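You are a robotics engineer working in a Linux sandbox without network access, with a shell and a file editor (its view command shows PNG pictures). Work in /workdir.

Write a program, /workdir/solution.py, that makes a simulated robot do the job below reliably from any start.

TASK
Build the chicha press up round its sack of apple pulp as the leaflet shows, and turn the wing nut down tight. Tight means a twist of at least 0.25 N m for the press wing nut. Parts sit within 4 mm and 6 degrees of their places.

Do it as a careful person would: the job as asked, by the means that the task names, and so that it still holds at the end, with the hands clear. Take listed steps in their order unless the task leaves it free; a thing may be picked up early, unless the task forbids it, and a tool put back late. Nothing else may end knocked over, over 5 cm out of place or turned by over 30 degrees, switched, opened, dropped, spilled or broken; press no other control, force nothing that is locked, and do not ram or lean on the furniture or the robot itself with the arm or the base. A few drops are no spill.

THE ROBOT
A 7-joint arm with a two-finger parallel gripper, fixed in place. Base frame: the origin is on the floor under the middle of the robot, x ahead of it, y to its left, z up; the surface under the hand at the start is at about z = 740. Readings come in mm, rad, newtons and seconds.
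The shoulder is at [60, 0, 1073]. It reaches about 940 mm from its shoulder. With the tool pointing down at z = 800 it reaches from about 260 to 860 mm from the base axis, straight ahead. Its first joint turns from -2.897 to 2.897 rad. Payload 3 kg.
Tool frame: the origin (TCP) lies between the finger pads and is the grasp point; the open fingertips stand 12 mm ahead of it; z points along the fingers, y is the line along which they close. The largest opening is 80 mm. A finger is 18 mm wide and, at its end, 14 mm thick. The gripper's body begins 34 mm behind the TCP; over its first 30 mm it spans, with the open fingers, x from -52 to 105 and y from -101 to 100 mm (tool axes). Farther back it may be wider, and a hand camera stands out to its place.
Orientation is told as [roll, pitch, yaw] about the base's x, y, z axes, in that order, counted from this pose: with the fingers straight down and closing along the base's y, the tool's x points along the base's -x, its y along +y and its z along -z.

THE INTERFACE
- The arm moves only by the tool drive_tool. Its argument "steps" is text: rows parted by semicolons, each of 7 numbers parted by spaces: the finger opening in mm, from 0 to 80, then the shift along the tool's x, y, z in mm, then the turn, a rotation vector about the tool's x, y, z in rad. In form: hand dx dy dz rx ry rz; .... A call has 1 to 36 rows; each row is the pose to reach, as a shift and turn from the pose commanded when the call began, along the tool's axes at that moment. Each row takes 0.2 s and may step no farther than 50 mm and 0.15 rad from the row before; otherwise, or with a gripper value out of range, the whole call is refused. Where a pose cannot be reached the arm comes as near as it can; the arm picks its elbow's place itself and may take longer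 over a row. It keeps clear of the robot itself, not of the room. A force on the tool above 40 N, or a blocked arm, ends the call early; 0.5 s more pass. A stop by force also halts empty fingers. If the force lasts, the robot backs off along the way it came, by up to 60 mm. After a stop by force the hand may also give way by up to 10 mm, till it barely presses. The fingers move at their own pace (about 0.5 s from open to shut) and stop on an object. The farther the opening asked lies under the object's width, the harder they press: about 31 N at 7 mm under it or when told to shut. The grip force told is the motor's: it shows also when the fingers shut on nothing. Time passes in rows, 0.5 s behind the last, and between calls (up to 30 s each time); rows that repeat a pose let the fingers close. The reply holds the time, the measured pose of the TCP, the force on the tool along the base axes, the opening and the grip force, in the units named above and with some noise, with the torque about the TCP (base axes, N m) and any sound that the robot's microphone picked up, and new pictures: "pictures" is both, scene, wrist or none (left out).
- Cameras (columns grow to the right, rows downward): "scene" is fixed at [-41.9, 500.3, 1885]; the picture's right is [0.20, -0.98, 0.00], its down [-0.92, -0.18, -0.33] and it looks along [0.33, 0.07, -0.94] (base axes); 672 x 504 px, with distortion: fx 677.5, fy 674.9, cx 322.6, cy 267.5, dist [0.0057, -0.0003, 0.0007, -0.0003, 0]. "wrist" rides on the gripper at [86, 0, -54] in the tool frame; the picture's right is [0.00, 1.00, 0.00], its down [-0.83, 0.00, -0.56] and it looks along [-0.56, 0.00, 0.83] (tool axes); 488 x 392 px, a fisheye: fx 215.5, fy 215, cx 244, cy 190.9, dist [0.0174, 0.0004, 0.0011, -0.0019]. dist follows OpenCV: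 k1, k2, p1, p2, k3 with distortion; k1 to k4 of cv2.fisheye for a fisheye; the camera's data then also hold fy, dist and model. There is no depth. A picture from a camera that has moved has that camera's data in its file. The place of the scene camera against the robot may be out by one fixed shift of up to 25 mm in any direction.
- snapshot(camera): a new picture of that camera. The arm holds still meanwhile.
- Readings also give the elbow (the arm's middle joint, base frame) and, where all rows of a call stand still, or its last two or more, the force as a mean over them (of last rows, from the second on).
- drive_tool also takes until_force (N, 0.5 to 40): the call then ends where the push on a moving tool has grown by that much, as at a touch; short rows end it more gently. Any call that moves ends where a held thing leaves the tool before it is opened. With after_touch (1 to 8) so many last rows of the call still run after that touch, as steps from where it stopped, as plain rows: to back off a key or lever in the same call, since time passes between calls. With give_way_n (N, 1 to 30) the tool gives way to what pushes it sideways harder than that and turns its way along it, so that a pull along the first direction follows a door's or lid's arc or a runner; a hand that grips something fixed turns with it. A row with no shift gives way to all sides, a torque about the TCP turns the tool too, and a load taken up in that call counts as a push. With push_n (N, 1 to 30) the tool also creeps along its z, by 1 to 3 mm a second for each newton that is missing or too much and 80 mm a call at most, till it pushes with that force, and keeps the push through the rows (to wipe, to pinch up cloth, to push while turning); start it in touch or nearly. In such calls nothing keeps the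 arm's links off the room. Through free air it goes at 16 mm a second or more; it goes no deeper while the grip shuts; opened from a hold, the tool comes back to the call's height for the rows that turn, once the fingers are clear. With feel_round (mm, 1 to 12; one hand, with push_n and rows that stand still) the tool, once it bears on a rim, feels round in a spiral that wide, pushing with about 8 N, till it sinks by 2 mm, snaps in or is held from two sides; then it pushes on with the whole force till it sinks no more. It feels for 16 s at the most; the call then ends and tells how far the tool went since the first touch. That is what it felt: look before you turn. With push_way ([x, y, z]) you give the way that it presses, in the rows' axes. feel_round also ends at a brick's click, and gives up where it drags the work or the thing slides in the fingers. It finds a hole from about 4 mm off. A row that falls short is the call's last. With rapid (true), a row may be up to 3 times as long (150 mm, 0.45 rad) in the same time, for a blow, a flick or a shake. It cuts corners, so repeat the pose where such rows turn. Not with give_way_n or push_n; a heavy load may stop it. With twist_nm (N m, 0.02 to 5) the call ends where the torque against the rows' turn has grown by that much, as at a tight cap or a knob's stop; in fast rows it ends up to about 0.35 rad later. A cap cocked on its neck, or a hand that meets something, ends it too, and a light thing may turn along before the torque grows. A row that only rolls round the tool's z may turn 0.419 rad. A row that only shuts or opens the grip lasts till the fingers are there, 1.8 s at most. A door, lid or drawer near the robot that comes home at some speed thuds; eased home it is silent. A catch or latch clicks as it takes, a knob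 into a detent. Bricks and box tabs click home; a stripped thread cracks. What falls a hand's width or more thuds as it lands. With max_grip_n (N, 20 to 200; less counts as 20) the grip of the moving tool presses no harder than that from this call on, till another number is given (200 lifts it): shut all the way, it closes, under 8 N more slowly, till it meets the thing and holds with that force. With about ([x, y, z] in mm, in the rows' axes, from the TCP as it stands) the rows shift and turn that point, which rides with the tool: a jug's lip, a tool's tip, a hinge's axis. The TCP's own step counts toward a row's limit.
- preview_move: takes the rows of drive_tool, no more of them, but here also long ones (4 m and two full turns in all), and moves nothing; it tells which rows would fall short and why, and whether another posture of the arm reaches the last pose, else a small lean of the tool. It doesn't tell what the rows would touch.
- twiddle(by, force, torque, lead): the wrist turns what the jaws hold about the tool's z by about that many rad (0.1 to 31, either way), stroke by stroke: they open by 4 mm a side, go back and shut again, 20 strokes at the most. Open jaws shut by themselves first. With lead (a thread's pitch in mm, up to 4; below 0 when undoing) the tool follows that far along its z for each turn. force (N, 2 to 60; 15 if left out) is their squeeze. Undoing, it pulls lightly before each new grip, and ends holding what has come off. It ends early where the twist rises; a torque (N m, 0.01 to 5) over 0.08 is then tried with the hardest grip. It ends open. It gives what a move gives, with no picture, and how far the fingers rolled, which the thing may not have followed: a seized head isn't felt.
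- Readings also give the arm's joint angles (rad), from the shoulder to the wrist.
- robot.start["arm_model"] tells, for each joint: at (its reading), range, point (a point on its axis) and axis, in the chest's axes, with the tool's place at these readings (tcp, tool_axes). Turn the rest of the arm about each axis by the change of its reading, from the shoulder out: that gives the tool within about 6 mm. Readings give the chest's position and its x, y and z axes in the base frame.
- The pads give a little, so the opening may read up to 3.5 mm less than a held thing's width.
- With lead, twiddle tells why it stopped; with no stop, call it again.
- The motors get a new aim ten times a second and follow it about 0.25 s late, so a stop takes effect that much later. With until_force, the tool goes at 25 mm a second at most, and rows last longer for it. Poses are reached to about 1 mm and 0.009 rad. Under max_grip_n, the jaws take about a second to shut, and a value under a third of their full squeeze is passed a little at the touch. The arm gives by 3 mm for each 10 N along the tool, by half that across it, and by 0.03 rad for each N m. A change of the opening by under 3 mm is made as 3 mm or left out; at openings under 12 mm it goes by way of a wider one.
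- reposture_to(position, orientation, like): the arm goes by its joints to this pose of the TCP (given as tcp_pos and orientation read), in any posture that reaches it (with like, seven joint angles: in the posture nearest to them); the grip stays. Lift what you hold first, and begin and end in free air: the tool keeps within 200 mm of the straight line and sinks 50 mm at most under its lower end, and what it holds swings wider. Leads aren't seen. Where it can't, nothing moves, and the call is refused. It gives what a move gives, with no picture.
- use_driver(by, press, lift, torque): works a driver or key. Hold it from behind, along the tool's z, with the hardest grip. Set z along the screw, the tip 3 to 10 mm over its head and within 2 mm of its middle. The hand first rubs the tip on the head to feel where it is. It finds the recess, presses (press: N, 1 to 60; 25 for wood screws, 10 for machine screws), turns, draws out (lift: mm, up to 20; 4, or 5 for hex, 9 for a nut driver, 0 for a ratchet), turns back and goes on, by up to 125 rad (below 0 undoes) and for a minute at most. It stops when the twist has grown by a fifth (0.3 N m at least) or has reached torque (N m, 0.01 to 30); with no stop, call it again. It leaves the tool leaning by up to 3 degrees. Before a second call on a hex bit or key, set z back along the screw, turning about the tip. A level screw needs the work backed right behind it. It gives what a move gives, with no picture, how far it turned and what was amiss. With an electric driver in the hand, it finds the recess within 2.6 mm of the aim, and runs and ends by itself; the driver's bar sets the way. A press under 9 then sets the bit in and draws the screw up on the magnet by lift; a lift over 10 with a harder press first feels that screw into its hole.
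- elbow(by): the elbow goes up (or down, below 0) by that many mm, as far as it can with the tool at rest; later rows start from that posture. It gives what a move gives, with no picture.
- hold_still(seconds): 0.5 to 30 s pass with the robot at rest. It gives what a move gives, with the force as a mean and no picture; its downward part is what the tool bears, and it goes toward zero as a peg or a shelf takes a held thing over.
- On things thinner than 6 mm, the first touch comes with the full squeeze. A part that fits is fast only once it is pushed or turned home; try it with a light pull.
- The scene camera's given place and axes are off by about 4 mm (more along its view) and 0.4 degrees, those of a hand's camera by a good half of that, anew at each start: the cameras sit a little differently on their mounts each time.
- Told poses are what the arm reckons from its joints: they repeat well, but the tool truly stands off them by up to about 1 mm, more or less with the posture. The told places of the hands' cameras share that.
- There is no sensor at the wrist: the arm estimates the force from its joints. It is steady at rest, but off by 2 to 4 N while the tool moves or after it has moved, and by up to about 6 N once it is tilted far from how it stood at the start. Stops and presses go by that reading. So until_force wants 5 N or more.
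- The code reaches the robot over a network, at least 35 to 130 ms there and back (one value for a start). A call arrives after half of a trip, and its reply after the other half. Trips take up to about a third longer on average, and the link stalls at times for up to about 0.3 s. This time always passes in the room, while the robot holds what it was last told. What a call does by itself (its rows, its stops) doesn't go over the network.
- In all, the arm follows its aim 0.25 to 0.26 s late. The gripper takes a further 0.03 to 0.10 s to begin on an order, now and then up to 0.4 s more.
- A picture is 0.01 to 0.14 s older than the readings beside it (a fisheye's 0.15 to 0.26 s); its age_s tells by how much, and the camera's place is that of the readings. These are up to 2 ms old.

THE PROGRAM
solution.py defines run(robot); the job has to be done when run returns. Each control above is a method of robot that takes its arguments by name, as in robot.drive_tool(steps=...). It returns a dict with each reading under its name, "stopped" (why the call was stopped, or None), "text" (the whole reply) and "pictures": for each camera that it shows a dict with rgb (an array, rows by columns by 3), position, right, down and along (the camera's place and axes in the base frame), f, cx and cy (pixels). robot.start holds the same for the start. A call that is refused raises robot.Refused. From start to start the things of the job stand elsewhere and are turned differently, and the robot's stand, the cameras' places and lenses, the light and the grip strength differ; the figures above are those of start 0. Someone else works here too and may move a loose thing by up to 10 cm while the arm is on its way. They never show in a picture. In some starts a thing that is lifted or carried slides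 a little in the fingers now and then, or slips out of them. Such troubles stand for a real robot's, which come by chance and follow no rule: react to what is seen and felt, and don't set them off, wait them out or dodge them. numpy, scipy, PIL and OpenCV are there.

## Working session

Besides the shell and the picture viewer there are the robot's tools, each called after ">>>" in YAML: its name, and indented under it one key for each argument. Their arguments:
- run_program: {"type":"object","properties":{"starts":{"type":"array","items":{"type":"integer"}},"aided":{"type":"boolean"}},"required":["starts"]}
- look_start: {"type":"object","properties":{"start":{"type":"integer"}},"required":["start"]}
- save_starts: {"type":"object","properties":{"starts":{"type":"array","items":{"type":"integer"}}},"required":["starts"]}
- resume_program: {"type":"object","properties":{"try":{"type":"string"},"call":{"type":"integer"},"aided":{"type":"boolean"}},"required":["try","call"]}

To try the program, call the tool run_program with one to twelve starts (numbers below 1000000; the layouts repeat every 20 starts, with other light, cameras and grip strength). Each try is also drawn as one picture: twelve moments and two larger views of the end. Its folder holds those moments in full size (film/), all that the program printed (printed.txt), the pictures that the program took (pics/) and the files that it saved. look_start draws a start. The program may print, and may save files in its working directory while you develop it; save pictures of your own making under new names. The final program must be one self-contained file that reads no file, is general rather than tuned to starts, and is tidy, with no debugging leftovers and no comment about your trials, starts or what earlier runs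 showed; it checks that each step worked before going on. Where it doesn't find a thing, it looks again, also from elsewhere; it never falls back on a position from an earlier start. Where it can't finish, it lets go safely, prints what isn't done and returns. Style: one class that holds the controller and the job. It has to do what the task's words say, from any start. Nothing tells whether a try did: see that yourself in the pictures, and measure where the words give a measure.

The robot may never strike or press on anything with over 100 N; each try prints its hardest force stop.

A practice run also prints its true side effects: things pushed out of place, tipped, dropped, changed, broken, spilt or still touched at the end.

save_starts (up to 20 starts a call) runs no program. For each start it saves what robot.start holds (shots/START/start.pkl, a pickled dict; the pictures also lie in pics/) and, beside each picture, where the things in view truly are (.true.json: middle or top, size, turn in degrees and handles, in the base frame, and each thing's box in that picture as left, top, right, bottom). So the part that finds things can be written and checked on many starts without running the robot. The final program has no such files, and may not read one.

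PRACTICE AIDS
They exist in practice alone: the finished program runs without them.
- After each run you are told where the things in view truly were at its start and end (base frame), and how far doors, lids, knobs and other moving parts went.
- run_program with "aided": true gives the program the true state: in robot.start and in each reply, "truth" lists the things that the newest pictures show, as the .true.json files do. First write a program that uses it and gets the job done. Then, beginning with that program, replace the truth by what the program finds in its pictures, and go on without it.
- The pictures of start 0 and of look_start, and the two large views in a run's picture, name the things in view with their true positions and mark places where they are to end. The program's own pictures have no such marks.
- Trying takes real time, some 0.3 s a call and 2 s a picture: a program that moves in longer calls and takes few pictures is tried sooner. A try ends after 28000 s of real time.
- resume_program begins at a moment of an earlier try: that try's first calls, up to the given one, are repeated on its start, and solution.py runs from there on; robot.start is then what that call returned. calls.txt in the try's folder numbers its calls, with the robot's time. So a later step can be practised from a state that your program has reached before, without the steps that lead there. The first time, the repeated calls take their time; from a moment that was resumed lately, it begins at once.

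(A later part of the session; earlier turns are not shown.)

```bash
cd /workdir && cat src/00_head.py | head -120; cat dev_log.py | head -80
```

```text
"""Builds the chicha press: staves, hoop, half plates, blocks, washer and wing nut.

Parts are found by fitting their shapes to the edges in the hand camera's pictures.
Every grasp and path is checked against those shapes before the arm takes it.
Units are mm, rad and N; a pose is a pair (rotation matrix, position).
"""
import contextlib
import dataclasses
import functools
import itertools
from types import SimpleNamespace as Record

import cv2
import numpy as np
from scipy.spatial import cKDTree
from scipy.spatial.transform import Rotation

X, Y, Z = np.eye(3)
DOWN = np.diag([-1.0, 1.0, -1.0])       # the tool's axes at orientation zero
TABLE = 740.0
TIP = 12.3                              # fingertips ahead of the TCP
SIGHT = np.array([-0.85, 0.0, 0.53])    # from the hand camera to the pads, in the tool's axes
UPPER_ARM, FOREARM, WRIST_OFFSET, HAND_LENGTH = 326.6, 392.8, 88.0, 207.0
UPPER_ARM_KINK, FOREARM_KINK = 0.255, 0.212
NEUTRAL, WOOD, BROWN, RED = range(4)    # colour classes

# The ends of the edges that the hand camera sees on a finger, in the tool's axes from the pad's face.
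FINGER_EDGES = [((6.7, 9.5, 9.3), (6.8, 0, 9)), ((6.8, 10.1, 8.3), (7.4, 10, -4.8)), ((6, 9.1, -6.4), (-7, 8.2, -7.3)),
                ((-8, 6.9, -7.7), (-8.2, 0, -7.5)), ((7.2, 15, 7.9), (7.2, 15.2, -5)),
                ((7.4, 16.3, -7), (8.6, 26.1, -23.4)), ((-8.4, 8, -9.3), (-9.9, 13.7, -18.1))]

# The press, from the table up; its x axis points along the spout.
POCKET_RADIUS, POCKET_FLOOR, POCKET_MOUTH = 63.5, 50.0, 71.0
SACK_TOP, SPINDLE_TOP = 126.0, 230.0
STAVE_LENGTH = 115.0
HOOP_SEAT, NOTCH_FLOOR, WASHER_TOP, THREAD_START = 149.0, 149.0, 206.0, 219.5
TWIST = 0.8                             # N m on the nut: what is asked, and a margin for the reading's error

STOCK = dict(leaflet=1, rack=2, stave=10, block=2, plate=2, nut=1, hoop=1, washer=1)
PLAY = dict(hoop=2.8, plate=1.5, block=1.5)     # by this factor a part may be farther off sideways till it is centred
FAR = 5000
LOOKOUT = 310.0                         # a height above the table that clears all things
WORK_AREA = (250, 600)                  # how far the table reaches in front of the press, and beside it
REACH = 840                             # how far from the shoulder a part that lies flat can be taken
MARGIN = 120                            # parts are best kept so far inside the work area and the reach
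AWKWARD = 14                            # the cost from which a part is better set down and taken anew
# How far a pose may be off: shifts along x, y, z, then turns about them.
FLAT = np.array([10, 10, 0, 0, 0, 0.2])
FREE = np.array([4, 4, 4, 0.08, 0.08, 0.08])
MOUNT = np.array([2, 2, 4, 0.004, 0.004, 0.004])
IN_HAND = np.array([1.5, 0.3, 1.5, 0.02, 0.04, 0.02])


class Trouble(Exception):
    """A step did not go as it should."""


class Failure(Exception):
    """The job can't be finished."""


@dataclasses.dataclass(eq=False)
class Place:
    """Somewhere to put a part."""
    kind: str
    poses: list                         # any of these will do
    way: list                           # the way in, as (offset outward, rise)
    leeway: float                       # the height from which the part finds its seat alone
    outward: tuple = (1.0, 0.0, 0.0)
    drops: tuple = (0,)                 # heights at which the fingers may let go
    spreads: tuple = (5,)               # how far they may open there
    limit: float = AWKWARD              # the highest cost of a plan that leads here
    tilted: bool = False
    tries: int = 0


def turn(vector):
    return Rotation.from_rotvec(vector).as_matrix()


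def turn_vector(matrix):
    return Rotation.from_matrix(matrix).as_rotvec()


def unit(v):
    return v / (np.linalg.norm(v, axis=-1, keepdims=True) + 1e-9)


def heading(v):
    return np.arctan2(v[1], v[0])


def wrap(angle, low=-np.pi):
    return (angle - low) % (2 * np.pi) + low


def compose(a, b):
    return a[0] @ b[0], a[0] @ b[1] + a[1]


def inverse(a):
    return a[0].T, -a[0].T @ a[1]


def shifted(pose, by):
    return pose[0], pose[1] + by


def angle_between(axes, other):
    return np.linalg.norm(turn_vector(axes @ other.T))


def solve(rows, offsets, weights, reach, prior, moved):
    """The step that best meets weighted equations, outliers aside, and draws back what has been moved before."""
    step = np.zeros(len(prior))
    for _ in range(4):
        weighted = rows.T * (weights / (1 + ((offsets - rows @ step) * 3 / reach) ** 2))
        step = np.linalg.solve(weighted @ rows + np.diag(prior), weighted @ offsets - prior * moved)
    return step



import pickle as _pk, time as _time, traceback as _tb, os as _os
np.set_printoptions(precision=1, suppress=True, linewidth=200)
_LOG = open('log.txt', 'w')
_N = [0]
def L(*a): print(*a, file=_LOG, flush=True)
def _deg(R): return np.degrees(turn_vector(R))
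def _wrap(name, before=None, after=None):
    f = getattr(PressBuilder, name)
    def g(self, *a, **k):
        st = before(self, *a, **k) if before else None
        try: r = f(self, *a, **k)
        except Trouble as e:
            L('  !!', name, e, '| call', _N[0]); raise
        if after: after(self, st, r, *a, **k)
        return r
    setattr(PressBuilder, name, g)
class _Count:
    def __init__(s, r): s.r = r; s.start = r.start; s.Refused = r.Refused; s.truth = {}
    def __getattr__(s, n):
        def f(**k):
            _N[0] += 1
            x = getattr(s.r, n)(**k)
            if x.get('truth') is not None: s.truth = x['truth']
            t = x.get('text', '')
            snd = [l for l in t.split('\n') if 'sound' in l.lower() or 'heard' in l.lower() or 'leant' in l or 'brush' in l or 'touch' in l]
            if x.get('stopped') or snd: L('     call', _N[0], n, str(x.get('stopped'))[:70], snd, 'F', x.get('contact_force'))
            return x
        return f
def _true(self, part):
    T = getattr(self.robot, 'truth', None)
    if not T: return ''
    T = T.get('things', []) if isinstance(T, dict) else T
    m = self.middle(part); c = [t for t in T if np.linalg.norm(np.array(t['centre']) - m) < 25]
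    return ' true ' + str([(t['name'][-5:], np.array(t['centre']) - m, t['yaw'], t['tilt']) for t in c])
def _dump(self, name):
    _pk.dump(dict(things=[(t.kind, t.pose, bool(t.place), t.score) for t in self.things], mount=self.mount, white=self.white, lens=self.lens,
                  shoulder=self.shoulder, roll_range=self.roll_range, seen=self.seen_on_table, call=_N[0], v=2), open(name, 'wb'))
def _stock(self): return ' '.join('%s:%d' % (k, self.missing(k)) for k in STOCK if self.missing(k)) + ' | low ' + str([(t.kind, round(float(t.score), 2), self.middle(t).round()) for t in self.loose_parts() if t.score < .6 or not self.lies_flat(t)])
_wrap('calibrate', None, lambda s, st, r, v: L('press', s.press.pose[1], round(np.degrees(heading(s.press.pose[0][:, 0])), 1), 'mount', s.mount[:3], 'call', _N[0]))
_wrap('take_stock', None, lambda s, st, r, *a, **k: L('scanned, missing', _stock(s), 'call', _N[0], 'cpu %.0f' % _time.process_time()))
_wrap('inspect', lambda s, p, *a, **k: L(' inspect', p, 'before: missing', _stock(s)), lambda s, st, r, *a, **k: L('   -> missing', _stock(s), 'call', _N[0]))
_wrap('look', None, lambda s, st, r: setattr(s, '_view', r))
def _tilt(p): return round(np.degrees(np.arccos(min(1, -p[0][2, 2]))))
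_wrap('pick', lambda s, p: (_dump(s, 'state_%04d.pkl' % _N[0]), L('PICK', p.part.kind, s.middle(p.part), 'tip %d' % np.degrees(np.arccos(p.end.part[0][2, 2].clip(-1, 1))) if p.place.tilted else '' if p.place in s.places else 'park', 'cost %.1f w%d open %d tilt %d/%d drop %.0f' % (p.cost, p.grasp.width, p.start.opening, _tilt(p.start.tool), _tilt(p.end.tool), p.end.drop), 'call', _N[0], 't', s.reply['time'], 'cpu %.0f' % _time.process_time())),
      lambda s, st, r, p: L('   held at', s.opening, 'joints', s.joints))
_wrap('track', lambda s, p, v: p.pose, lambda s, st, r, p, v: L('   track', p.pose[1] - st[1], _deg(p.pose[0] @ st[0].T), 'rate %.2f' % s.rating(p, v[-1:]), _true(s, p)))
_wrap('check_hold', lambda s: s.held.pose, lambda s, st, r: L('   hold', compose(s.held.pose, inverse(st))[1], _deg(s.held.pose[0] @ st[0].T), 'rate %.2f' % s.rating(s.held.part, [s._view]), 'call', _N[0], _true(s, s.held.part)))
_wrap('set_opening', lambda s, w: L('   open', w, 'at', s.tool[1], 'F', s.reply['contact_force'], 'call', _N[0]) if w else None)
_wrap('put', lambda s, p: s.held.part, lambda s, st, r, p: L('   put', r, 'call', _N[0], _true(s, st)))
_wrap('check_seats', lambda s, p: _N[0], lambda s, st, r, p: L('   seated, calls', _N[0] - st, _true(s, p)))
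_wrap('shove', lambda s, p: (_dump(s, 'state_%04d.pkl' % _N[0]), L('DRAG' if p.contact[0] else 'SHOVE', p.part.kind, s.middle(p.part), p.shift, 'frees', p.frees, 'tilt', _tilt(p.start), 'cost %.1f' % p.cost, 'call', _N[0], 'cpu %.0f' % _time.process_time())))
_wrap('recover', lambda s, p: L('RECOVER held', bool(s.held), s.opening, 'at', s.tool[1], 'call', _N[0]))
_wrap('set_aside', lambda s, p: L('  set aside', 'call', _N[0]))
_wrap('travel', None, lambda s, st, r, g, *a: L('   (posture)', s.joints - s.posture(*s.tool).joints, _N[0]) if abs(s.joints - s.posture(*s.tool).joints).max() > 0.6 else None)
_wrap('rest_arm', lambda s: _N[0], lambda s, st, r: L('   rested', s.joints, _N[0] - st) if _N[0] > st else None)
_seems = PressBuilder.seems_seated
def _seat(self, part, views, tol):
    pose, mid = part.pose, self.middle(part); fit = self.fit; out = []
    def spy(t, v, *a, **k):
        fit(t, v, *a, **k); out[:] = self.middle(t) - mid, _deg(t.pose[0] @ pose[0].T), 'edges %.2f' % self.match(t, v).edges
    self.fit = spy
    try: r = _seems(self, part, views, tol)
    finally: del self.fit
    if not r or len(views) > 1 or part is getattr(self, '_last', None): L('   seat fit', part.kind, r, *out, _true(self, part) if len(views) > 1 else '')
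    return r
PressBuilder.seems_seated = _seat
_wrap('check_seats', lambda s, p: setattr(s, '_last', p))
def _show(s, tag): L('  nut', tag, 'call', _N[0], 't', s.reply['time'], 'z %.1f' % (s.tool[1][2] - TABLE), 'yaw %.3f' % heading(-s.tool[0][:, 0]), 'q7 %.2f' % s.joints[6], 'F', s.reply['contact_force'], 'T', s.reply['wrist_torque'], 'w', s.opening)
_wrap('spin_round', None, lambda s, st, r, a, *b, **k: _show(s, 'spin %.2f %s' % (a, r)))
_wrap('find_wings', lambda s, n: n.pose, lambda s, st, r, n: L('  wings off %.2f z %.1f -> %.1f yaw %.3f' % (r, st[1][2] - TABLE, n.pose[1][2] - TABLE, heading(n.pose[0][:, 0]))))
_wrap('tighten', lambda s, n: _dump(s, 'state_%04d.pkl' % _N[0]), lambda s, st, r, n: L('TIGHT', _N[0], s.reply['time']))
_wrap('push_wings', lambda s, n: _dump(s, 'state_%04d.pkl' % _N[0]))
def _resume(robot, path):
    d = _pk.load(open(path, 'rb'))
    b = object.__new__(PressBuilder); b.robot = robot; b.setbacks = Trouble, robot.Refused; b.shapes, b.grasps = shapes(), grasps(); b.held = None; b.random = np.random.default_rng(0)
    b.mount, b.white, b.lens, b.shoulder, b.roll_range, b.seen_on_table = d['mount'], d['white'], d['lens'], d['shoulder'], d['roll_range'], d['seen']
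    b.things = []
    for k, p, pl, sc in d['things']:
```

>>> run_program:
  starts: [208,210,211,212,213,214,216,217,219,200,204,207]

```text
start 208: the program ran to its end; ended at 1506 s after 743 calls; force stops 1, the hardest at 40 N; side effects: none; picture: runs/038_start208/film.png
truly, at the start (base frame, mm): oak stave middle [238.0, 519.0, 797.0], turned -82.0 degrees; oak stave middle [378.0, 761.0, 797.0], turned 3.0 degrees; oak stave middle [266.0, 339.0, 797.0], turned -51.0 degrees; oak stave middle [37.0, 542.0, 797.0], turned 85.0 degrees; oak stave middle [380.0, 665.0, 797.0], turned 93.0 degrees; oak stave middle [284.0, 772.0, 797.0], turned -129.0 degrees; oak stave middle [323.0, 804.0, 797.0], turned 16.0 degrees; oak stave middle [154.0, 420.0, 797.0], turned 169.0 degrees; oak stave middle [59.0, 653.0, 797.0], turned 42.0 degrees; oak stave middle [134.0, 725.0, 797.0], turned 148.0 degrees; iron hoop middle [698.0, 242.0, 749.0], turned 39.0 degrees; half plate middle [475.0, 185.0, 755.0], turned 36.0 degrees; press block middle [626.0, 545.0, 762.0], turned 141.0 degrees; half plate middle [571.0, 111.0, 755.0], turned -55.0 degrees; press block middle [636.0, 408.0, 762.0], turned 71.0 degrees; thrust washer middle [301.0, 397.0, 746.0], turned -82.0 degrees
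truly, at the end (base frame, mm): oak stave middle [339.0, 524.0, 847.0], turned -117.0 degrees; oak stave middle [459.0, 505.0, 847.0], turned 99.0 degrees; oak stave middle [406.0, 558.0, 847.0], turned 171.0 degrees; oak stave middle [367.0, 551.0, 847.0], turned 27.0 degrees; oak stave middle [333.0, 485.0, 847.0], turned -81.0 degrees; oak stave middle [351.0, 449.0, 848.0], turned -45.0 degrees; oak stave middle [441.0, 540.0, 847.0], turned -45.0 degrees; oak stave middle [386.0, 432.0, 848.0], turned -9.0 degrees; iron hoop middle [395.0, 494.0, 899.0], turned -131.0 degrees; half plate middle [377.0, 475.0, 880.0], turned 135.0 degrees; press block middle [382.0, 508.0, 911.0], turned -45.0 degrees; half plate middle [417.0, 515.0, 880.0], turned -45.0 degrees; press block middle [411.0, 479.0, 911.0], turned -45.0 degrees; thrust washer middle [397.0, 495.0, 940.0], turned 37.0 degrees; press wing nut middle [396.0, 495.0, 960.0], turned 89.0 degrees; stave rack middle [233.0, 615.0, 753.0], turned -45.0 degrees
Trying again: a stave does not sit in its place.
Trying again: the arm did not get to its goal (None).
Trying again: the arm did not get to its goal (None).
Trying again: the fingers met something on their way to the washer.
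The wing nut is tight. All parts are in place.

start 210: the program ran to its end; ended at 1156 s after 592 calls; force stops 1, the hardest at 40 N; side effects: none; picture: runs/038_start210/film.png
truly, at the start (base frame, mm): oak stave middle [340.0, 385.0, 797.0], turned -76.0 degrees; oak stave middle [626.0, 532.0, 797.0], turned 166.0 degrees; oak stave middle [388.0, 357.0, 797.0], turned -21.0 degrees; oak stave middle [355.0, 230.0, 797.0], turned -150.0 degrees; oak stave middle [298.0, 320.0, 797.0], turned 142.0 degrees; oak stave middle [299.0, 229.0, 797.0], turned 102.0 degrees; oak stave middle [653.0, 412.0, 797.0], turned 72.0 degrees; oak stave middle [342.0, 325.0, 797.0], turned -87.0 degrees; oak stave middle [540.0, 636.0, 797.0], turned -111.0 degrees; oak stave middle [683.0, 238.0, 756.0], turned 78.0 degrees; iron hoop middle [575.0, -114.0, 749.0], turned -92.0 degrees; half plate middle [355.0, 35.0, 755.0], turned 6.0 degrees; press block middle [653.0, 171.0, 762.0], turned 106.0 degrees; half plate middle [361.0, -203.0, 755.0], turned -20.0 degrees; press block middle [721.0, 65.0, 762.0], turned 42.0 degrees; thrust washer middle [528.0, 43.0, 746.0], turned 36.0 degrees
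truly, at the end (base frame, mm): oak stave middle [543.0, 270.0, 847.0], turned 89.0 degrees; oak stave middle [429.0, 233.0, 847.0], turned 126.0 degrees; oak stave middle [461.0, 330.0, 847.0], turned 18.0 degrees; oak stave middle [499.0, 330.0, 847.0], turned 162.0 degrees; oak stave middle [429.0, 307.0, 847.0], turned -126.0 degrees; oak stave middle [417.0, 270.0, 847.0], turned -90.0 degrees; oak stave middle [531.0, 307.0, 847.0], turned 126.0 degrees; oak stave middle [460.0, 209.0, 847.0], turned -18.0 degrees; iron hoop middle [481.0, 271.0, 899.0], turned -75.0 degrees; half plate middle [452.0, 270.0, 880.0], turned 90.0 degrees; press block middle [480.0, 291.0, 911.0], turned 90.0 degrees; half plate middle [509.0, 271.0, 880.0], turned -90.0 degrees; press block middle [481.0, 249.0, 911.0], turned -90.0 degrees; thrust washer middle [480.0, 269.0, 940.0], turned -69.0 degrees; press wing nut middle [480.0, 270.0, 960.0], turned 67.0 degrees; stave rack middle [450.0, 470.0, 753.0], turned -90.0 degrees
Trying again: the fingers did not close on the plate.
The wing nut is tight. All parts are in place.

start 211: the program ran to its end; ended at 1350 s after 656 calls; force stops 0; side effects: none; picture: runs/038_start211/film.png
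truly, at the start (base frame, mm): oak stave middle [604.0, 45.0, 797.0], turned -43.0 degrees; oak stave middle [878.0, -151.0, 797.0], turned -16.0 degrees; oak stave middle [550.0, -377.0, 797.0], turned 136.0 degrees; oak stave middle [446.0, -132.0, 797.0], turned 43.0 degrees; oak stave middle [717.0, -206.0, 797.0], turned 31.0 degrees; oak stave middle [653.0, -136.0, 797.0], turned -44.0 degrees; oak stave middle [870.0, -12.0, 797.0], turned 19.0 degrees; oak stave middle [803.0, -140.0, 797.0], turned -45.0 degrees; oak stave middle [505.0, -129.0, 797.0], turned -4.0 degrees; oak stave middle [516.0, -6.0, 797.0], turned 54.0 degrees; iron hoop middle [387.0, -680.0, 749.0], turned -101.0 degrees; half plate middle [326.0, -265.0, 755.0], turned -12.0 degrees; press block middle [263.0, -362.0, 762.0], turned 137.0 degrees; half plate middle [425.0, -334.0, 755.0], turned -118.0 degrees; press block middle [448.0, -505.0, 762.0], turned -115.0 degrees; thrust washer middle [740.0, -286.0, 746.0], turned -133.0 degrees
truly, at the end (base frame, mm): oak stave middle [503.0, -245.0, 847.0], turned -99.0 degrees; oak stave middle [595.0, -198.0, 847.0], turned -26.0 degrees; oak stave middle [576.0, -317.0, 847.0], turned -171.0 degrees; oak stave middle [611.0, -299.0, 847.0], turned -135.0 degrees; oak stave middle [628.0, -264.0, 847.0], turned -99.0 degrees; oak stave middle [520.0, -209.0, 847.0], turned -135.0 degrees; oak stave middle [556.0, -192.0, 847.0], turned 9.0 degrees; iron hoop middle [565.0, -253.0, 898.0], turned -176.0 degrees; half plate middle [546.0, -234.0, 880.0], turned 45.0 degrees; press block middle [551.0, -270.0, 911.0], turned -135.0 degrees; half plate middle [585.0, -275.0, 880.0], turned -135.0 degrees; press block middle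 [580.0, -239.0, 911.0], turned -135.0 degrees; thrust washer middle [565.0, -255.0, 940.0], turned -44.0 degrees; press wing nut middle [566.0, -254.0, 960.0], turned 3.0 degrees; stave rack middle [686.0, -92.0, 753.0], turned -135.0 degrees; stave rack middle [750.0, -28.0, 753.0], turned -135.0 degrees
Trying again: the stave did not get through (stopped in row 4: the held thing left the tool; the commanded pose is now the measured one).
Trying again: the stave did not get through (stopped in row 4: the held thing left the tool; the commanded pose is now the measured one).
The wing nut is tight. All parts are in place.

start 212: the program ran to its end; ended at 1498 s after 688 calls; force stops 1, the hardest at 40 N; side effects: none; picture: runs/038_start212/film.png
truly, at the start (base frame, mm): oak stave middle [85.0, 628.0, 797.0], turned 130.0 degrees; oak stave middle [175.0, 330.0, 797.0], turned 45.0 degrees; oak stave middle [238.0, 350.0, 797.0], turned 59.0 degrees; oak stave middle [64.0, 448.0, 797.0], turned 55.0 degrees; oak stave middle [392.0, 568.0, 797.0], turned 174.0 degrees; oak stave middle [199.0, 423.0, 797.0], turned 88.0 degrees; oak stave middle [254.0, 769.0, 797.0], turned -144.0 degrees; oak stave middle [339.0, 552.0, 797.0], turned 138.0 degrees; oak stave middle [233.0, 454.0, 797.0], turned 105.0 degrees; oak stave middle [23.0, 525.0, 797.0], turned 79.0 degrees; iron hoop middle [722.0, 220.0, 749.0], turned 42.0 degrees; half plate middle [396.0, 254.0, 755.0], turned 163.0 degrees; press block middle [566.0, 450.0, 762.0], turned -139.0 degrees; half plate middle [603.0, 30.0, 755.0], turned -28.0 degrees; press block middle [485.0, 346.0, 762.0], turned -48.0 degrees; thrust washer middle [453.0, 134.0, 746.0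], turned 76.0 degrees
truly, at the end (base frame, mm): oak stave middle [386.0, 362.0, 847.0], turned -9.0 degrees; oak stave middle [441.0, 469.0, 847.0], turned 135.0 degrees; oak stave middle [351.0, 379.0, 847.0], turned -45.0 degrees; oak stave middle [459.0, 434.0, 847.0], turned 99.0 degrees; oak stave middle [406.0, 487.0, 847.0], turned -10.0 degrees; iron hoop middle [397.0, 424.0, 899.0], turned 113.0 degrees; half plate middle [377.0, 405.0, 880.0], turned 135.0 degrees; press block middle [381.0, 439.0, 911.0], turned -45.0 degrees; half plate middle [416.0, 445.0, 880.0], turned -45.0 degrees; press block middle [411.0, 409.0, 911.0], turned 135.0 degrees; thrust washer middle [397.0, 424.0, 940.0], turned 15.0 degrees; press wing nut middle [396.0, 424.0, 960.0], turned -92.0 degrees; stave rack middle [233.0, 544.0, 753.0], turned -45.0 degrees; leaflet middle [471.0, 765.0, 873.0], turned -43.0 degrees; stave rack middle [170.0, 608.0, 753.0], turned -45.0 degrees
The wing nut is tight. All parts are in place.

start 213: the program ran to its end; ended at 1456 s after 734 calls; force stops 0; side effects: none; picture: runs/038_start213/film.png
truly, at the start (base frame, mm): oak stave middle [701.0, 191.0, 797.0], turned 136.0 degrees; oak stave middle [360.0, -112.0, 809.0], turned -53.0 degrees; oak stave middle [383.0, 102.0, 753.0], turned 69.0 degrees; oak stave middle [319.0, 301.0, 797.0], turned 16.0 degrees; oak stave middle [497.0, -225.0, 745.0], turned -177.0 degrees; oak stave middle [298.0, -41.0, 797.0], turned 39.0 degrees; oak stave middle [460.0, 350.0, 797.0], turned 26.0 degrees; oak stave middle [640.0, 18.0, 797.0], turned -103.0 degrees; oak stave middle [588.0, 79.0, 797.0], turned -68.0 degrees; oak stave middle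 [694.0, -43.0, 797.0], turned 76.0 degrees; iron hoop middle [618.0, -439.0, 749.0], turned 84.0 degrees; half plate middle [350.0, 53.0, 755.0], turned 58.0 degrees; press block middle [652.0, -124.0, 762.0], turned -135.0 degrees; half plate middle [449.0, -410.0, 755.0], turned -36.0 degrees; press block middle [561.0, -236.0, 762.0], turned -31.0 degrees; thrust washer middle [370.0, -129.0, 746.0], turned -48.0 degrees
truly, at the end (base frame, mm): oak stave middle [581.0, -68.0, 847.0], turned -126.0 degrees; oak stave middle [478.0, 7.0, 847.0], turned -126.0 degrees; oak stave middle [479.0, -67.0, 847.0], turned -54.0 degrees; oak stave middle [594.0, -30.0, 847.0], turned 90.0 degrees; oak stave middle [466.0, -30.0, 847.0], turned -90.0 degrees; oak stave middle [510.0, 30.0, 847.0], turned 19.0 degrees; oak stave middle [550.0, 31.0, 847.0], turned -18.0 degrees; oak stave middle [581.0, 7.0, 847.0], turned 126.0 degrees; iron hoop middle [529.0, -30.0, 898.0], turned 55.0 degrees; half plate middle [559.0, -30.0, 880.0], turned -90.0 degrees; press block middle [529.0, -9.0, 911.0], turned 90.0 degrees; half plate middle [502.0, -30.0, 880.0], turned 90.0 degrees; press block middle [529.0, -51.0, 911.0], turned 90.0 degrees; thrust washer middle [530.0, -29.0, 940.0], turned 170.0 degrees; press wing nut middle [530.0, -30.0, 960.0], turned -149.0 degrees; stave rack middle [500.0, 170.0, 753.0], turned -90.0 degrees
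Trying again: the stave did not get through (stopped in row 4: the held thing left the tool; the commanded pose is now the measured one).
The wing nut is tight. All parts are in place.

start 214: the program ran to its end; ended at 1262 s after 615 calls; force stops 1, the hardest at 40 N; side effects: none; picture: runs/038_start214/film.png
truly, at the start (base frame, mm): oak stave middle [402.0, 243.0, 797.0], turned -93.0 degrees; oak stave middle [510.0, 561.0, 797.0], turned -101.0 degrees; oak stave middle [215.0, 524.0, 797.0], turned 134.0 degrees; oak stave middle [563.0, 494.0, 797.0], turned 16.0 degrees; oak stave middle [420.0, 653.0, 797.0], turned 117.0 degrees; oak stave middle [444.0, 461.0, 797.0], turned -118.0 degrees; oak stave middle [347.0, 424.0, 777.0], turned 47.0 degrees; oak stave middle [375.0, 400.0, 774.0], turned -121.0 degrees; oak stave middle [589.0, 552.0, 797.0], turned 162.0 degrees; oak stave middle [614.0, 466.0, 797.0], turned -42.0 degrees; iron hoop middle [861.0, 169.0, 749.0], turned -37.0 degrees; half plate middle [543.0, 161.0, 755.0], turned -161.0 degrees; press block middle [680.0, 422.0, 762.0], turned 143.0 degrees; half plate middle [733.0, -63.0, 755.0], turned -27.0 degrees; press block middle [620.0, 19.0, 762.0], turned -103.0 degrees; thrust washer middle [438.0, 238.0, 746.0], turned -42.0 degrees
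truly, at the end (base frame, mm): oak stave middle [582.0, 399.0, 847.0], turned -45.0 degrees; oak stave middle [475.0, 344.0, 847.0], turned 99.0 degrees; oak stave middle [527.0, 291.0, 847.0], turned 171.0 degrees; oak stave middle [493.0, 309.0, 847.0], turned 134.0 degrees; oak stave middle [594.0, 325.0, 847.0], turned 63.0 degrees; oak stave middle [566.0, 297.0, 847.0], turned -152.0 degrees; oak stave middle [600.0, 364.0, 847.0], turned -81.0 degrees; iron hoop middle [539.0, 354.0, 899.0], turned -106.0 degrees; half plate middle [518.0, 334.0, 880.0], turned 135.0 degrees; press block middle [522.0, 369.0, 911.0], turned 135.0 degrees; half plate middle [558.0, 374.0, 880.0], turned -45.0 degrees; press block middle [553.0, 339.0, 911.0], turned -45.0 degrees; thrust washer middle [538.0, 354.0, 940.0], turned -133.0 degrees; press wing nut middle [537.0, 354.0, 960.0], turned -109.0 degrees; stave rack middle [375.0, 474.0, 753.0], turned -45.0 degrees; stave rack middle [311.0, 538.0, 753.0], turned -45.0 degrees
Trying again: the fingers did not close on the stave.
The wing nut is tight. All parts are in place.

start 216: the program ran to its end; ended at 1245 s after 615 calls; force stops 2, the hardest at 40 N; side effects: none; picture: runs/038_start216/film.png
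truly, at the start (base frame, mm): oak stave middle [198.0, 468.0, 797.0], turned 80.0 degrees; oak stave middle [464.0, 624.0, 797.0], turned 70.0 degrees; oak stave middle [360.0, 650.0, 797.0], turned -141.0 degrees; oak stave middle [438.0, 406.0, 797.0], turned -154.0 degrees; oak stave middle [233.0, 368.0, 797.0], turned 122.0 degrees; oak stave middle [280.0, 231.0, 797.0], turned -135.0 degrees; oak stave middle [329.0, 380.0, 797.0], turned -177.0 degrees; oak stave middle [499.0, 374.0, 797.0], turned 69.0 degrees; oak stave middle [232.0, 308.0, 797.0], turned -52.0 degrees; oak stave middle [588.0, 506.0, 797.0], turned 139.0 degrees; iron hoop middle [592.0, -63.0, 749.0], turned 25.0 degrees; half plate middle [259.0, 32.0, 755.0], turned -3.0 degrees; press block middle [603.0, 272.0, 762.0], turned 113.0 degrees; half plate middle [373.0, -97.0, 755.0], turned 170.0 degrees; press block middle [602.0, 184.0, 762.0], turned 75.0 degrees; thrust washer middle [507.0, 93.0, 746.0], turned 38.0 degrees
truly, at the end (base frame, mm): oak stave middle [379.0, 232.0, 847.0], turned 126.0 degrees; oak stave middle [410.0, 209.0, 848.0], turned -18.0 degrees; oak stave middle [449.0, 330.0, 847.0], turned 162.0 degrees; oak stave middle [379.0, 307.0, 847.0], turned 54.0 degrees; oak stave middle [494.0, 270.0, 847.0], turned -90.0 degrees; oak stave middle [481.0, 307.0, 848.0], turned -54.0 degrees; oak stave middle [410.0, 330.0, 847.0], turned -162.0 degrees; oak stave middle [367.0, 270.0, 847.0], turned -90.0 degrees; iron hoop middle [429.0, 268.0, 899.0], turned -36.0 degrees; half plate middle [458.0, 269.0, 880.0], turned -90.0 degrees; press block middle [429.0, 290.0, 911.0], turned 90.0 degrees; half plate middle [403.0, 269.0, 880.0], turned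 90.0 degrees; press block middle [431.0, 249.0, 911.0], turned -90.0 degrees; thrust washer middle [429.0, 269.0, 940.0], turned 162.0 degrees; press wing nut middle [430.0, 270.0, 960.0], turned -126.0 degrees; stave rack middle [400.0, 470.0, 753.0], turned -90.0 degrees
Trying again: the plate is not where it was.
The wing nut is tight. All parts are in place.

start 217: the program ran to its end; ended at 1139 s after 571 calls; force stops 0; side effects: none; picture: runs/038_start217/film.png
truly, at the start (base frame, mm): oak stave middle [614.0, 589.0, 797.0], turned 133.0 degrees; oak stave middle [713.0, 433.0, 797.0], turned -136.0 degrees; oak stave middle [453.0, 132.0, 797.0], turned -133.0 degrees; oak stave middle [422.0, 244.0, 797.0], turned -12.0 degrees; oak stave middle [670.0, 595.0, 797.0], turned 113.0 degrees; oak stave middle [719.0, 323.0, 797.0], turned 76.0 degrees; oak stave middle [475.0, 328.0, 797.0], turned -74.0 degrees; oak stave middle [708.0, 532.0, 797.0], turned -31.0 degrees; oak stave middle [371.0, 480.0, 797.0], turned 67.0 degrees; oak stave middle [733.0, 256.0, 797.0], turned -11.0 degrees; iron hoop middle [682.0, -218.0, 749.0], turned 20.0 degrees; half plate middle [432.0, 16.0, 755.0], turned 21.0 degrees; press block middle [704.0, 134.0, 762.0], turned 127.0 degrees; half plate middle [381.0, -256.0, 755.0], turned 118.0 degrees; press block middle [740.0, -40.0, 762.0], turned -40.0 degrees; thrust washer middle [377.0, 177.0, 746.0], turned -37.0 degrees
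truly, at the end (base frame, mm): oak stave middle [560.0, 160.0, 847.0], turned 162.0 degrees; oak stave middle [528.0, 258.0, 847.0], turned -126.0 degrees; oak stave middle [644.0, 220.0, 847.0], turned 90.0 degrees; oak stave middle [631.0, 183.0, 847.0], turned 55.0 degrees; oak stave middle [528.0, 183.0, 847.0], turned -54.0 degrees; oak stave middle [516.0, 220.0, 847.0], turned 90.0 degrees; oak stave middle [631.0, 257.0, 847.0], turned 126.0 degrees; iron hoop middle [579.0, 219.0, 898.0], turned 64.0 degrees; half plate middle [552.0, 220.0, 880.0], turned 90.0 degrees; press block middle [580.0, 241.0, 911.0], turned 91.0 degrees; half plate middle [609.0, 221.0, 880.0], turned -90.0 degrees; press block middle [582.0, 200.0, 911.0], turned 90.0 degrees; thrust washer middle [580.0, 219.0, 940.0], turned 49.0 degrees; press wing nut middle [580.0, 220.0, 960.0], turned -126.0 degrees; stave rack middle [550.0, 420.0, 753.0], turned -90.0 degrees; stave rack middle [550.0, 510.0, 753.0], turned -90.0 degrees
Trying again: the plate is not where it was.
The wing nut is tight. All parts are in place.

start 219: the program ran to its end; ended at 1153 s after 569 calls; force stops 0; side effects: none; picture: runs/038_start219/film.png
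truly, at the start (base frame, mm): oak stave middle [582.0, 135.0, 797.0], turned 157.0 degrees; oak stave middle [584.0, -165.0, 797.0], turned 176.0 degrees; oak stave middle [620.0, 115.0, 797.0], turned 28.0 degrees; oak stave middle [591.0, -375.0, 797.0], turned -100.0 degrees; oak stave middle [768.0, -178.0, 797.0], turned -146.0 degrees; oak stave middle [830.0, -109.0, 797.0], turned 141.0 degrees; oak stave middle [779.0, -50.0, 797.0], turned -43.0 degrees; oak stave middle [662.0, -342.0, 797.0], turned 44.0 degrees; oak stave middle [647.0, -286.0, 797.0], turned 46.0 degrees; oak stave middle [733.0, -14.0, 797.0], turned -130.0 degrees; iron hoop middle [322.0, -594.0, 749.0], turned -1.0 degrees; half plate middle [313.0, -256.0, 755.0], turned 129.0 degrees; press block middle [609.0, -488.0, 762.0], turned -133.0 degrees; half plate middle [86.0, -499.0, 755.0], turned 170.0 degrees; press block middle [352.0, -163.0, 762.0], turned 135.0 degrees; thrust washer middle [517.0, -419.0, 746.0], turned 17.0 degrees
truly, at the end (base frame, mm): oak stave middle [466.0, -311.0, 848.0], turned 154.0 degrees; oak stave middle [439.0, -283.0, 848.0], turned -63.0 degrees; oak stave middle [505.0, -317.0, 847.0], turned -171.0 degrees; oak stave middle [432.0, -244.0, 847.0], turned 81.0 degrees; oak stave middle [450.0, -209.0, 847.0], turned -135.0 degrees; oak stave middle [558.0, -264.0, 847.0], turned 81.0 degrees; oak stave middle [485.0, -192.0, 847.0], turned -171.0 degrees; iron hoop middle [494.0, -255.0, 899.0], turned -106.0 degrees; half plate middle [475.0, -235.0, 880.0], turned 46.0 degrees; press block middle [480.0, -270.0, 911.0], turned 45.0 degrees; half plate middle [515.0, -275.0, 880.0], turned -135.0 degrees; press block middle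 [510.0, -239.0, 911.0], turned -135.0 degrees; thrust washer middle [494.0, -254.0, 940.0], turned 178.0 degrees; press wing nut middle [495.0, -254.0, 960.0], turned -175.0 degrees; stave rack middle [615.0, -92.0, 753.0], turned -135.0 degrees; stave rack middle [679.0, -28.0, 753.0], turned -135.0 degrees
The wing nut is tight. All parts are in place.

start 200: the program ran to its end; ended at 1429 s after 690 calls; force stops 0; side effects: none; picture: runs/038_start200/film.png
truly, at the start (base frame, mm): oak stave middle [205.0, 477.0, 797.0], turned -48.0 degrees; oak stave middle [403.0, 654.0, 797.0], turned -103.0 degrees; oak stave middle [273.0, 801.0, 797.0], turned -46.0 degrees; oak stave middle [312.0, 705.0, 797.0], turned -132.0 degrees; oak stave middle [433.0, 579.0, 797.0], turned -78.0 degrees; oak stave middle [226.0, 760.0, 797.0], turned 136.0 degrees; oak stave middle [167.0, 357.0, 797.0], turned 107.0 degrees; oak stave middle [369.0, 690.0, 797.0], turned -172.0 degrees; oak stave middle [172.0, 428.0, 757.0], turned 44.0 degrees; oak stave middle [157.0, 839.0, 797.0], turned -129.0 degrees; iron hoop middle [692.0, 358.0, 749.0], turned 15.0 degrees; half plate middle [300.0, 341.0, 755.0], turned -81.0 degrees; press block middle [545.0, 474.0, 762.0], turned -73.0 degrees; half plate middle [392.0, 191.0, 755.0], turned 124.0 degrees; press block middle [420.0, 410.0, 762.0], turned 161.0 degrees; thrust washer middle [188.0, 418.0, 746.0], turned 127.0 degrees
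truly, at the end (base frame, mm): oak stave middle [268.0, 524.0, 847.0], turned 64.0 degrees; oak stave middle [335.0, 558.0, 847.0], turned -9.0 degrees; oak stave middle [315.0, 432.0, 847.0], turned -10.0 degrees; oak stave middle [262.0, 485.0, 847.0], turned 99.0 degrees; oak stave middle [296.0, 552.0, 847.0], turned 27.0 degrees; oak stave middle [280.0, 450.0, 847.0], turned 135.0 degrees; oak stave middle [388.0, 505.0, 847.0], turned -82.0 degrees; oak stave middle [370.0, 540.0, 847.0], turned -45.0 degrees; oak stave middle [354.0, 438.0, 847.0], turned 27.0 degrees; iron hoop middle [325.0, 494.0, 898.0], turned 87.0 degrees; half plate middle [346.0, 516.0, 880.0], turned -45.0 degrees; press block middle [340.0, 480.0, 911.0], turned 136.0 degrees; half plate middle [306.0, 476.0, 880.0], turned 135.0 degrees; press block middle [309.0, 509.0, 911.0], turned 136.0 degrees; thrust washer middle [325.0, 495.0, 940.0], turned -130.0 degrees; press wing nut middle [325.0, 495.0, 960.0], turned -87.0 degrees
Trying again: the arm did not get to its goal (stopped in row 5: the held thing left the tool; the commanded pose is now the measured one).
The wing nut is tight. All parts are in place.

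start 204: the program ran to its end; ended at 1193 s after 598 calls; force stops 2, the hardest at 40 N; side effects: none; picture: runs/038_start204/film.png
truly, at the start (base frame, mm): oak stave middle [659.0, 368.0, 797.0], turned 74.0 degrees; oak stave middle [357.0, 434.0, 797.0], turned 107.0 degrees; oak stave middle [341.0, 309.0, 797.0], turned 44.0 degrees; oak stave middle [687.0, 234.0, 797.0], turned -135.0 degrees; oak stave middle [425.0, 429.0, 797.0], turned -6.0 degrees; oak stave middle [681.0, 540.0, 797.0], turned -24.0 degrees; oak stave middle [528.0, 686.0, 797.0], turned -17.0 degrees; oak stave middle [320.0, 539.0, 797.0], turned -16.0 degrees; oak stave middle [391.0, 360.0, 797.0], turned 82.0 degrees; oak stave middle [296.0, 592.0, 797.0], turned 55.0 degrees; iron hoop middle [704.0, -101.0, 749.0], turned -122.0 degrees; half plate middle [385.0, 150.0, 755.0], turned -116.0 degrees; press block middle [715.0, 122.0, 762.0], turned 53.0 degrees; half plate middle [449.0, -164.0, 755.0], turned -92.0 degrees; press block middle [550.0, 123.0, 762.0], turned -93.0 degrees; thrust washer middle [386.0, 279.0, 746.0], turned 20.0 degrees
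truly, at the end (base frame, mm): oak stave middle [510.0, 380.0, 847.0], turned -162.0 degrees; oak stave middle [478.0, 357.0, 847.0], turned -126.0 degrees; oak stave middle [593.0, 320.0, 847.0], turned -90.0 degrees; oak stave middle [581.0, 357.0, 847.0], turned -54.0 degrees; oak stave middle [478.0, 282.0, 848.0], turned 126.0 degrees; oak stave middle [550.0, 380.0, 847.0], turned -18.0 degrees; oak stave middle [511.0, 259.0, 847.0], turned -18.0 degrees; iron hoop middle [530.0, 320.0, 899.0], turned -53.0 degrees; half plate middle [502.0, 321.0, 880.0], turned 90.0 degrees; press block middle [532.0, 300.0, 911.0], turned -90.0 degrees; half plate middle [559.0, 321.0, 880.0], turned -90.0 degrees; press block middle [530.0, 341.0, 911.0], turned -90.0 degrees; thrust washer middle [530.0, 321.0, 940.0], turned 91.0 degrees; press wing nut middle [530.0, 320.0, 960.0], turned 67.0 degrees; stave rack middle [500.0, 520.0, 753.0], turned -90.0 degrees; stave rack middle [564.0, 650.0, 753.0], turned -75.0 degrees
Trying again: the plate did not get through (stopped in row 3: the force on the tool passed its limit at 40 N (the readings are from after the stop); the commanded pose is now the measured one).
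Trying again: the block did not get through (stopped in row 5: the held thing left the tool; the commanded pose is now the measured one).
The wing nut is tight. All parts are in place.

start 207: the program ran to its end; ended at 1121 s after 565 calls; force stops 0; side effects: none; picture: runs/038_start207/film.png
truly, at the start (base frame, mm): oak stave middle [268.0, 343.0, 797.0], turned -154.0 degrees; oak stave middle [315.0, 295.0, 797.0], turned -19.0 degrees; oak stave middle [345.0, 390.0, 797.0], turned -41.0 degrees; oak stave middle [636.0, 601.0, 797.0], turned -111.0 degrees; oak stave middle [587.0, 227.0, 797.0], turned 90.0 degrees; oak stave middle [253.0, 559.0, 797.0], turned 177.0 degrees; oak stave middle [273.0, 603.0, 797.0], turned 62.0 degrees; oak stave middle [412.0, 611.0, 797.0], turned 178.0 degrees; oak stave middle [645.0, 467.0, 797.0], turned 20.0 degrees; oak stave middle [569.0, 391.0, 797.0], turned -128.0 degrees; iron hoop middle [614.0, -134.0, 749.0], turned 2.0 degrees; half plate middle [316.0, 172.0, 755.0], turned 134.0 degrees; press block middle [557.0, 29.0, 762.0], turned 40.0 degrees; half plate middle [444.0, -149.0, 755.0], turned 117.0 degrees; press block middle [645.0, 77.0, 762.0], turned 24.0 degrees; thrust washer middle [699.0, 252.0, 746.0], turned -42.0 degrees
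truly, at the end (base frame, mm): oak stave middle [531.0, 307.0, 847.0], turned 126.0 degrees; oak stave middle [544.0, 270.0, 847.0], turned -90.0 degrees; oak stave middle [429.0, 232.0, 847.0], turned -54.0 degrees; oak stave middle [460.0, 330.0, 847.0], turned -162.0 degrees; oak stave middle [460.0, 210.0, 847.0], turned 162.0 degrees; oak stave middle [500.0, 210.0, 847.0], turned 18.0 degrees; oak stave middle [416.0, 270.0, 847.0], turned 90.0 degrees; oak stave middle [428.0, 308.0, 847.0], turned -126.0 degrees; oak stave middle [500.0, 330.0, 847.0], turned -18.0 degrees; iron hoop middle [480.0, 270.0, 898.0], turned -50.0 degrees; half plate middle [452.0, 269.0, 880.0], turned 90.0 degrees; press block middle [480.0, 290.0, 911.0], turned 90.0 degrees; half plate middle [509.0, 269.0, 880.0], turned -90.0 degrees; press block middle [481.0, 248.0, 911.0], turned -90.0 degrees; thrust washer middle [481.0, 270.0, 940.0], turned -11.0 degrees; press wing nut middle [480.0, 270.0, 960.0], turned -117.0 degrees
The wing nut is tight. All parts are in place.
```

```bash
cd /workdir && ls runs/038_start208 runs/038_start208/film | head -50; cat runs/038_start208/printed.txt; wc -l runs/038_start*/calls.txt; head -5 runs/038_start208/calls.txt
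```

```text
runs/038_start208:
calls.txt
film
film.png
pics
printed.txt
solution.py

runs/038_start208/film:
00_0s.png
01_43s.png
02_118s.png
03_176s.png
04_260s.png
05_376s.png
06_470s.png
07_649s.png
08_891s.png
09_1104s.png
10_1292s.png
11_1506s.png
Trying again: a stave does not sit in its place.
Trying again: the arm did not get to its goal (None).
Trying again: the arm did not get to its goal (None).
Trying again: the fingers met something on their way to the washer.
The wing nut is tight. All parts are in place.
   690 runs/038_start200/calls.txt
   598 runs/038_start204/calls.txt
   565 runs/038_start207/calls.txt
   743 runs/038_start208/calls.txt
   592 runs/038_start210/calls.txt
   656 runs/038_start211/calls.txt
   688 runs/038_start212/calls.txt
   733 runs/038_start213/calls.txt
   615 runs/038_start214/calls.txt
   615 runs/038_start216/calls.txt
   571 runs/038_start217/calls.txt
   569 runs/038_start219/calls.txt
  7635 total
1 4.1 s drive_tool
2 4.2 s snapshot
3 8.4 s drive_tool
4 8.5 s snapshot
5 11.6 s drive_tool
```

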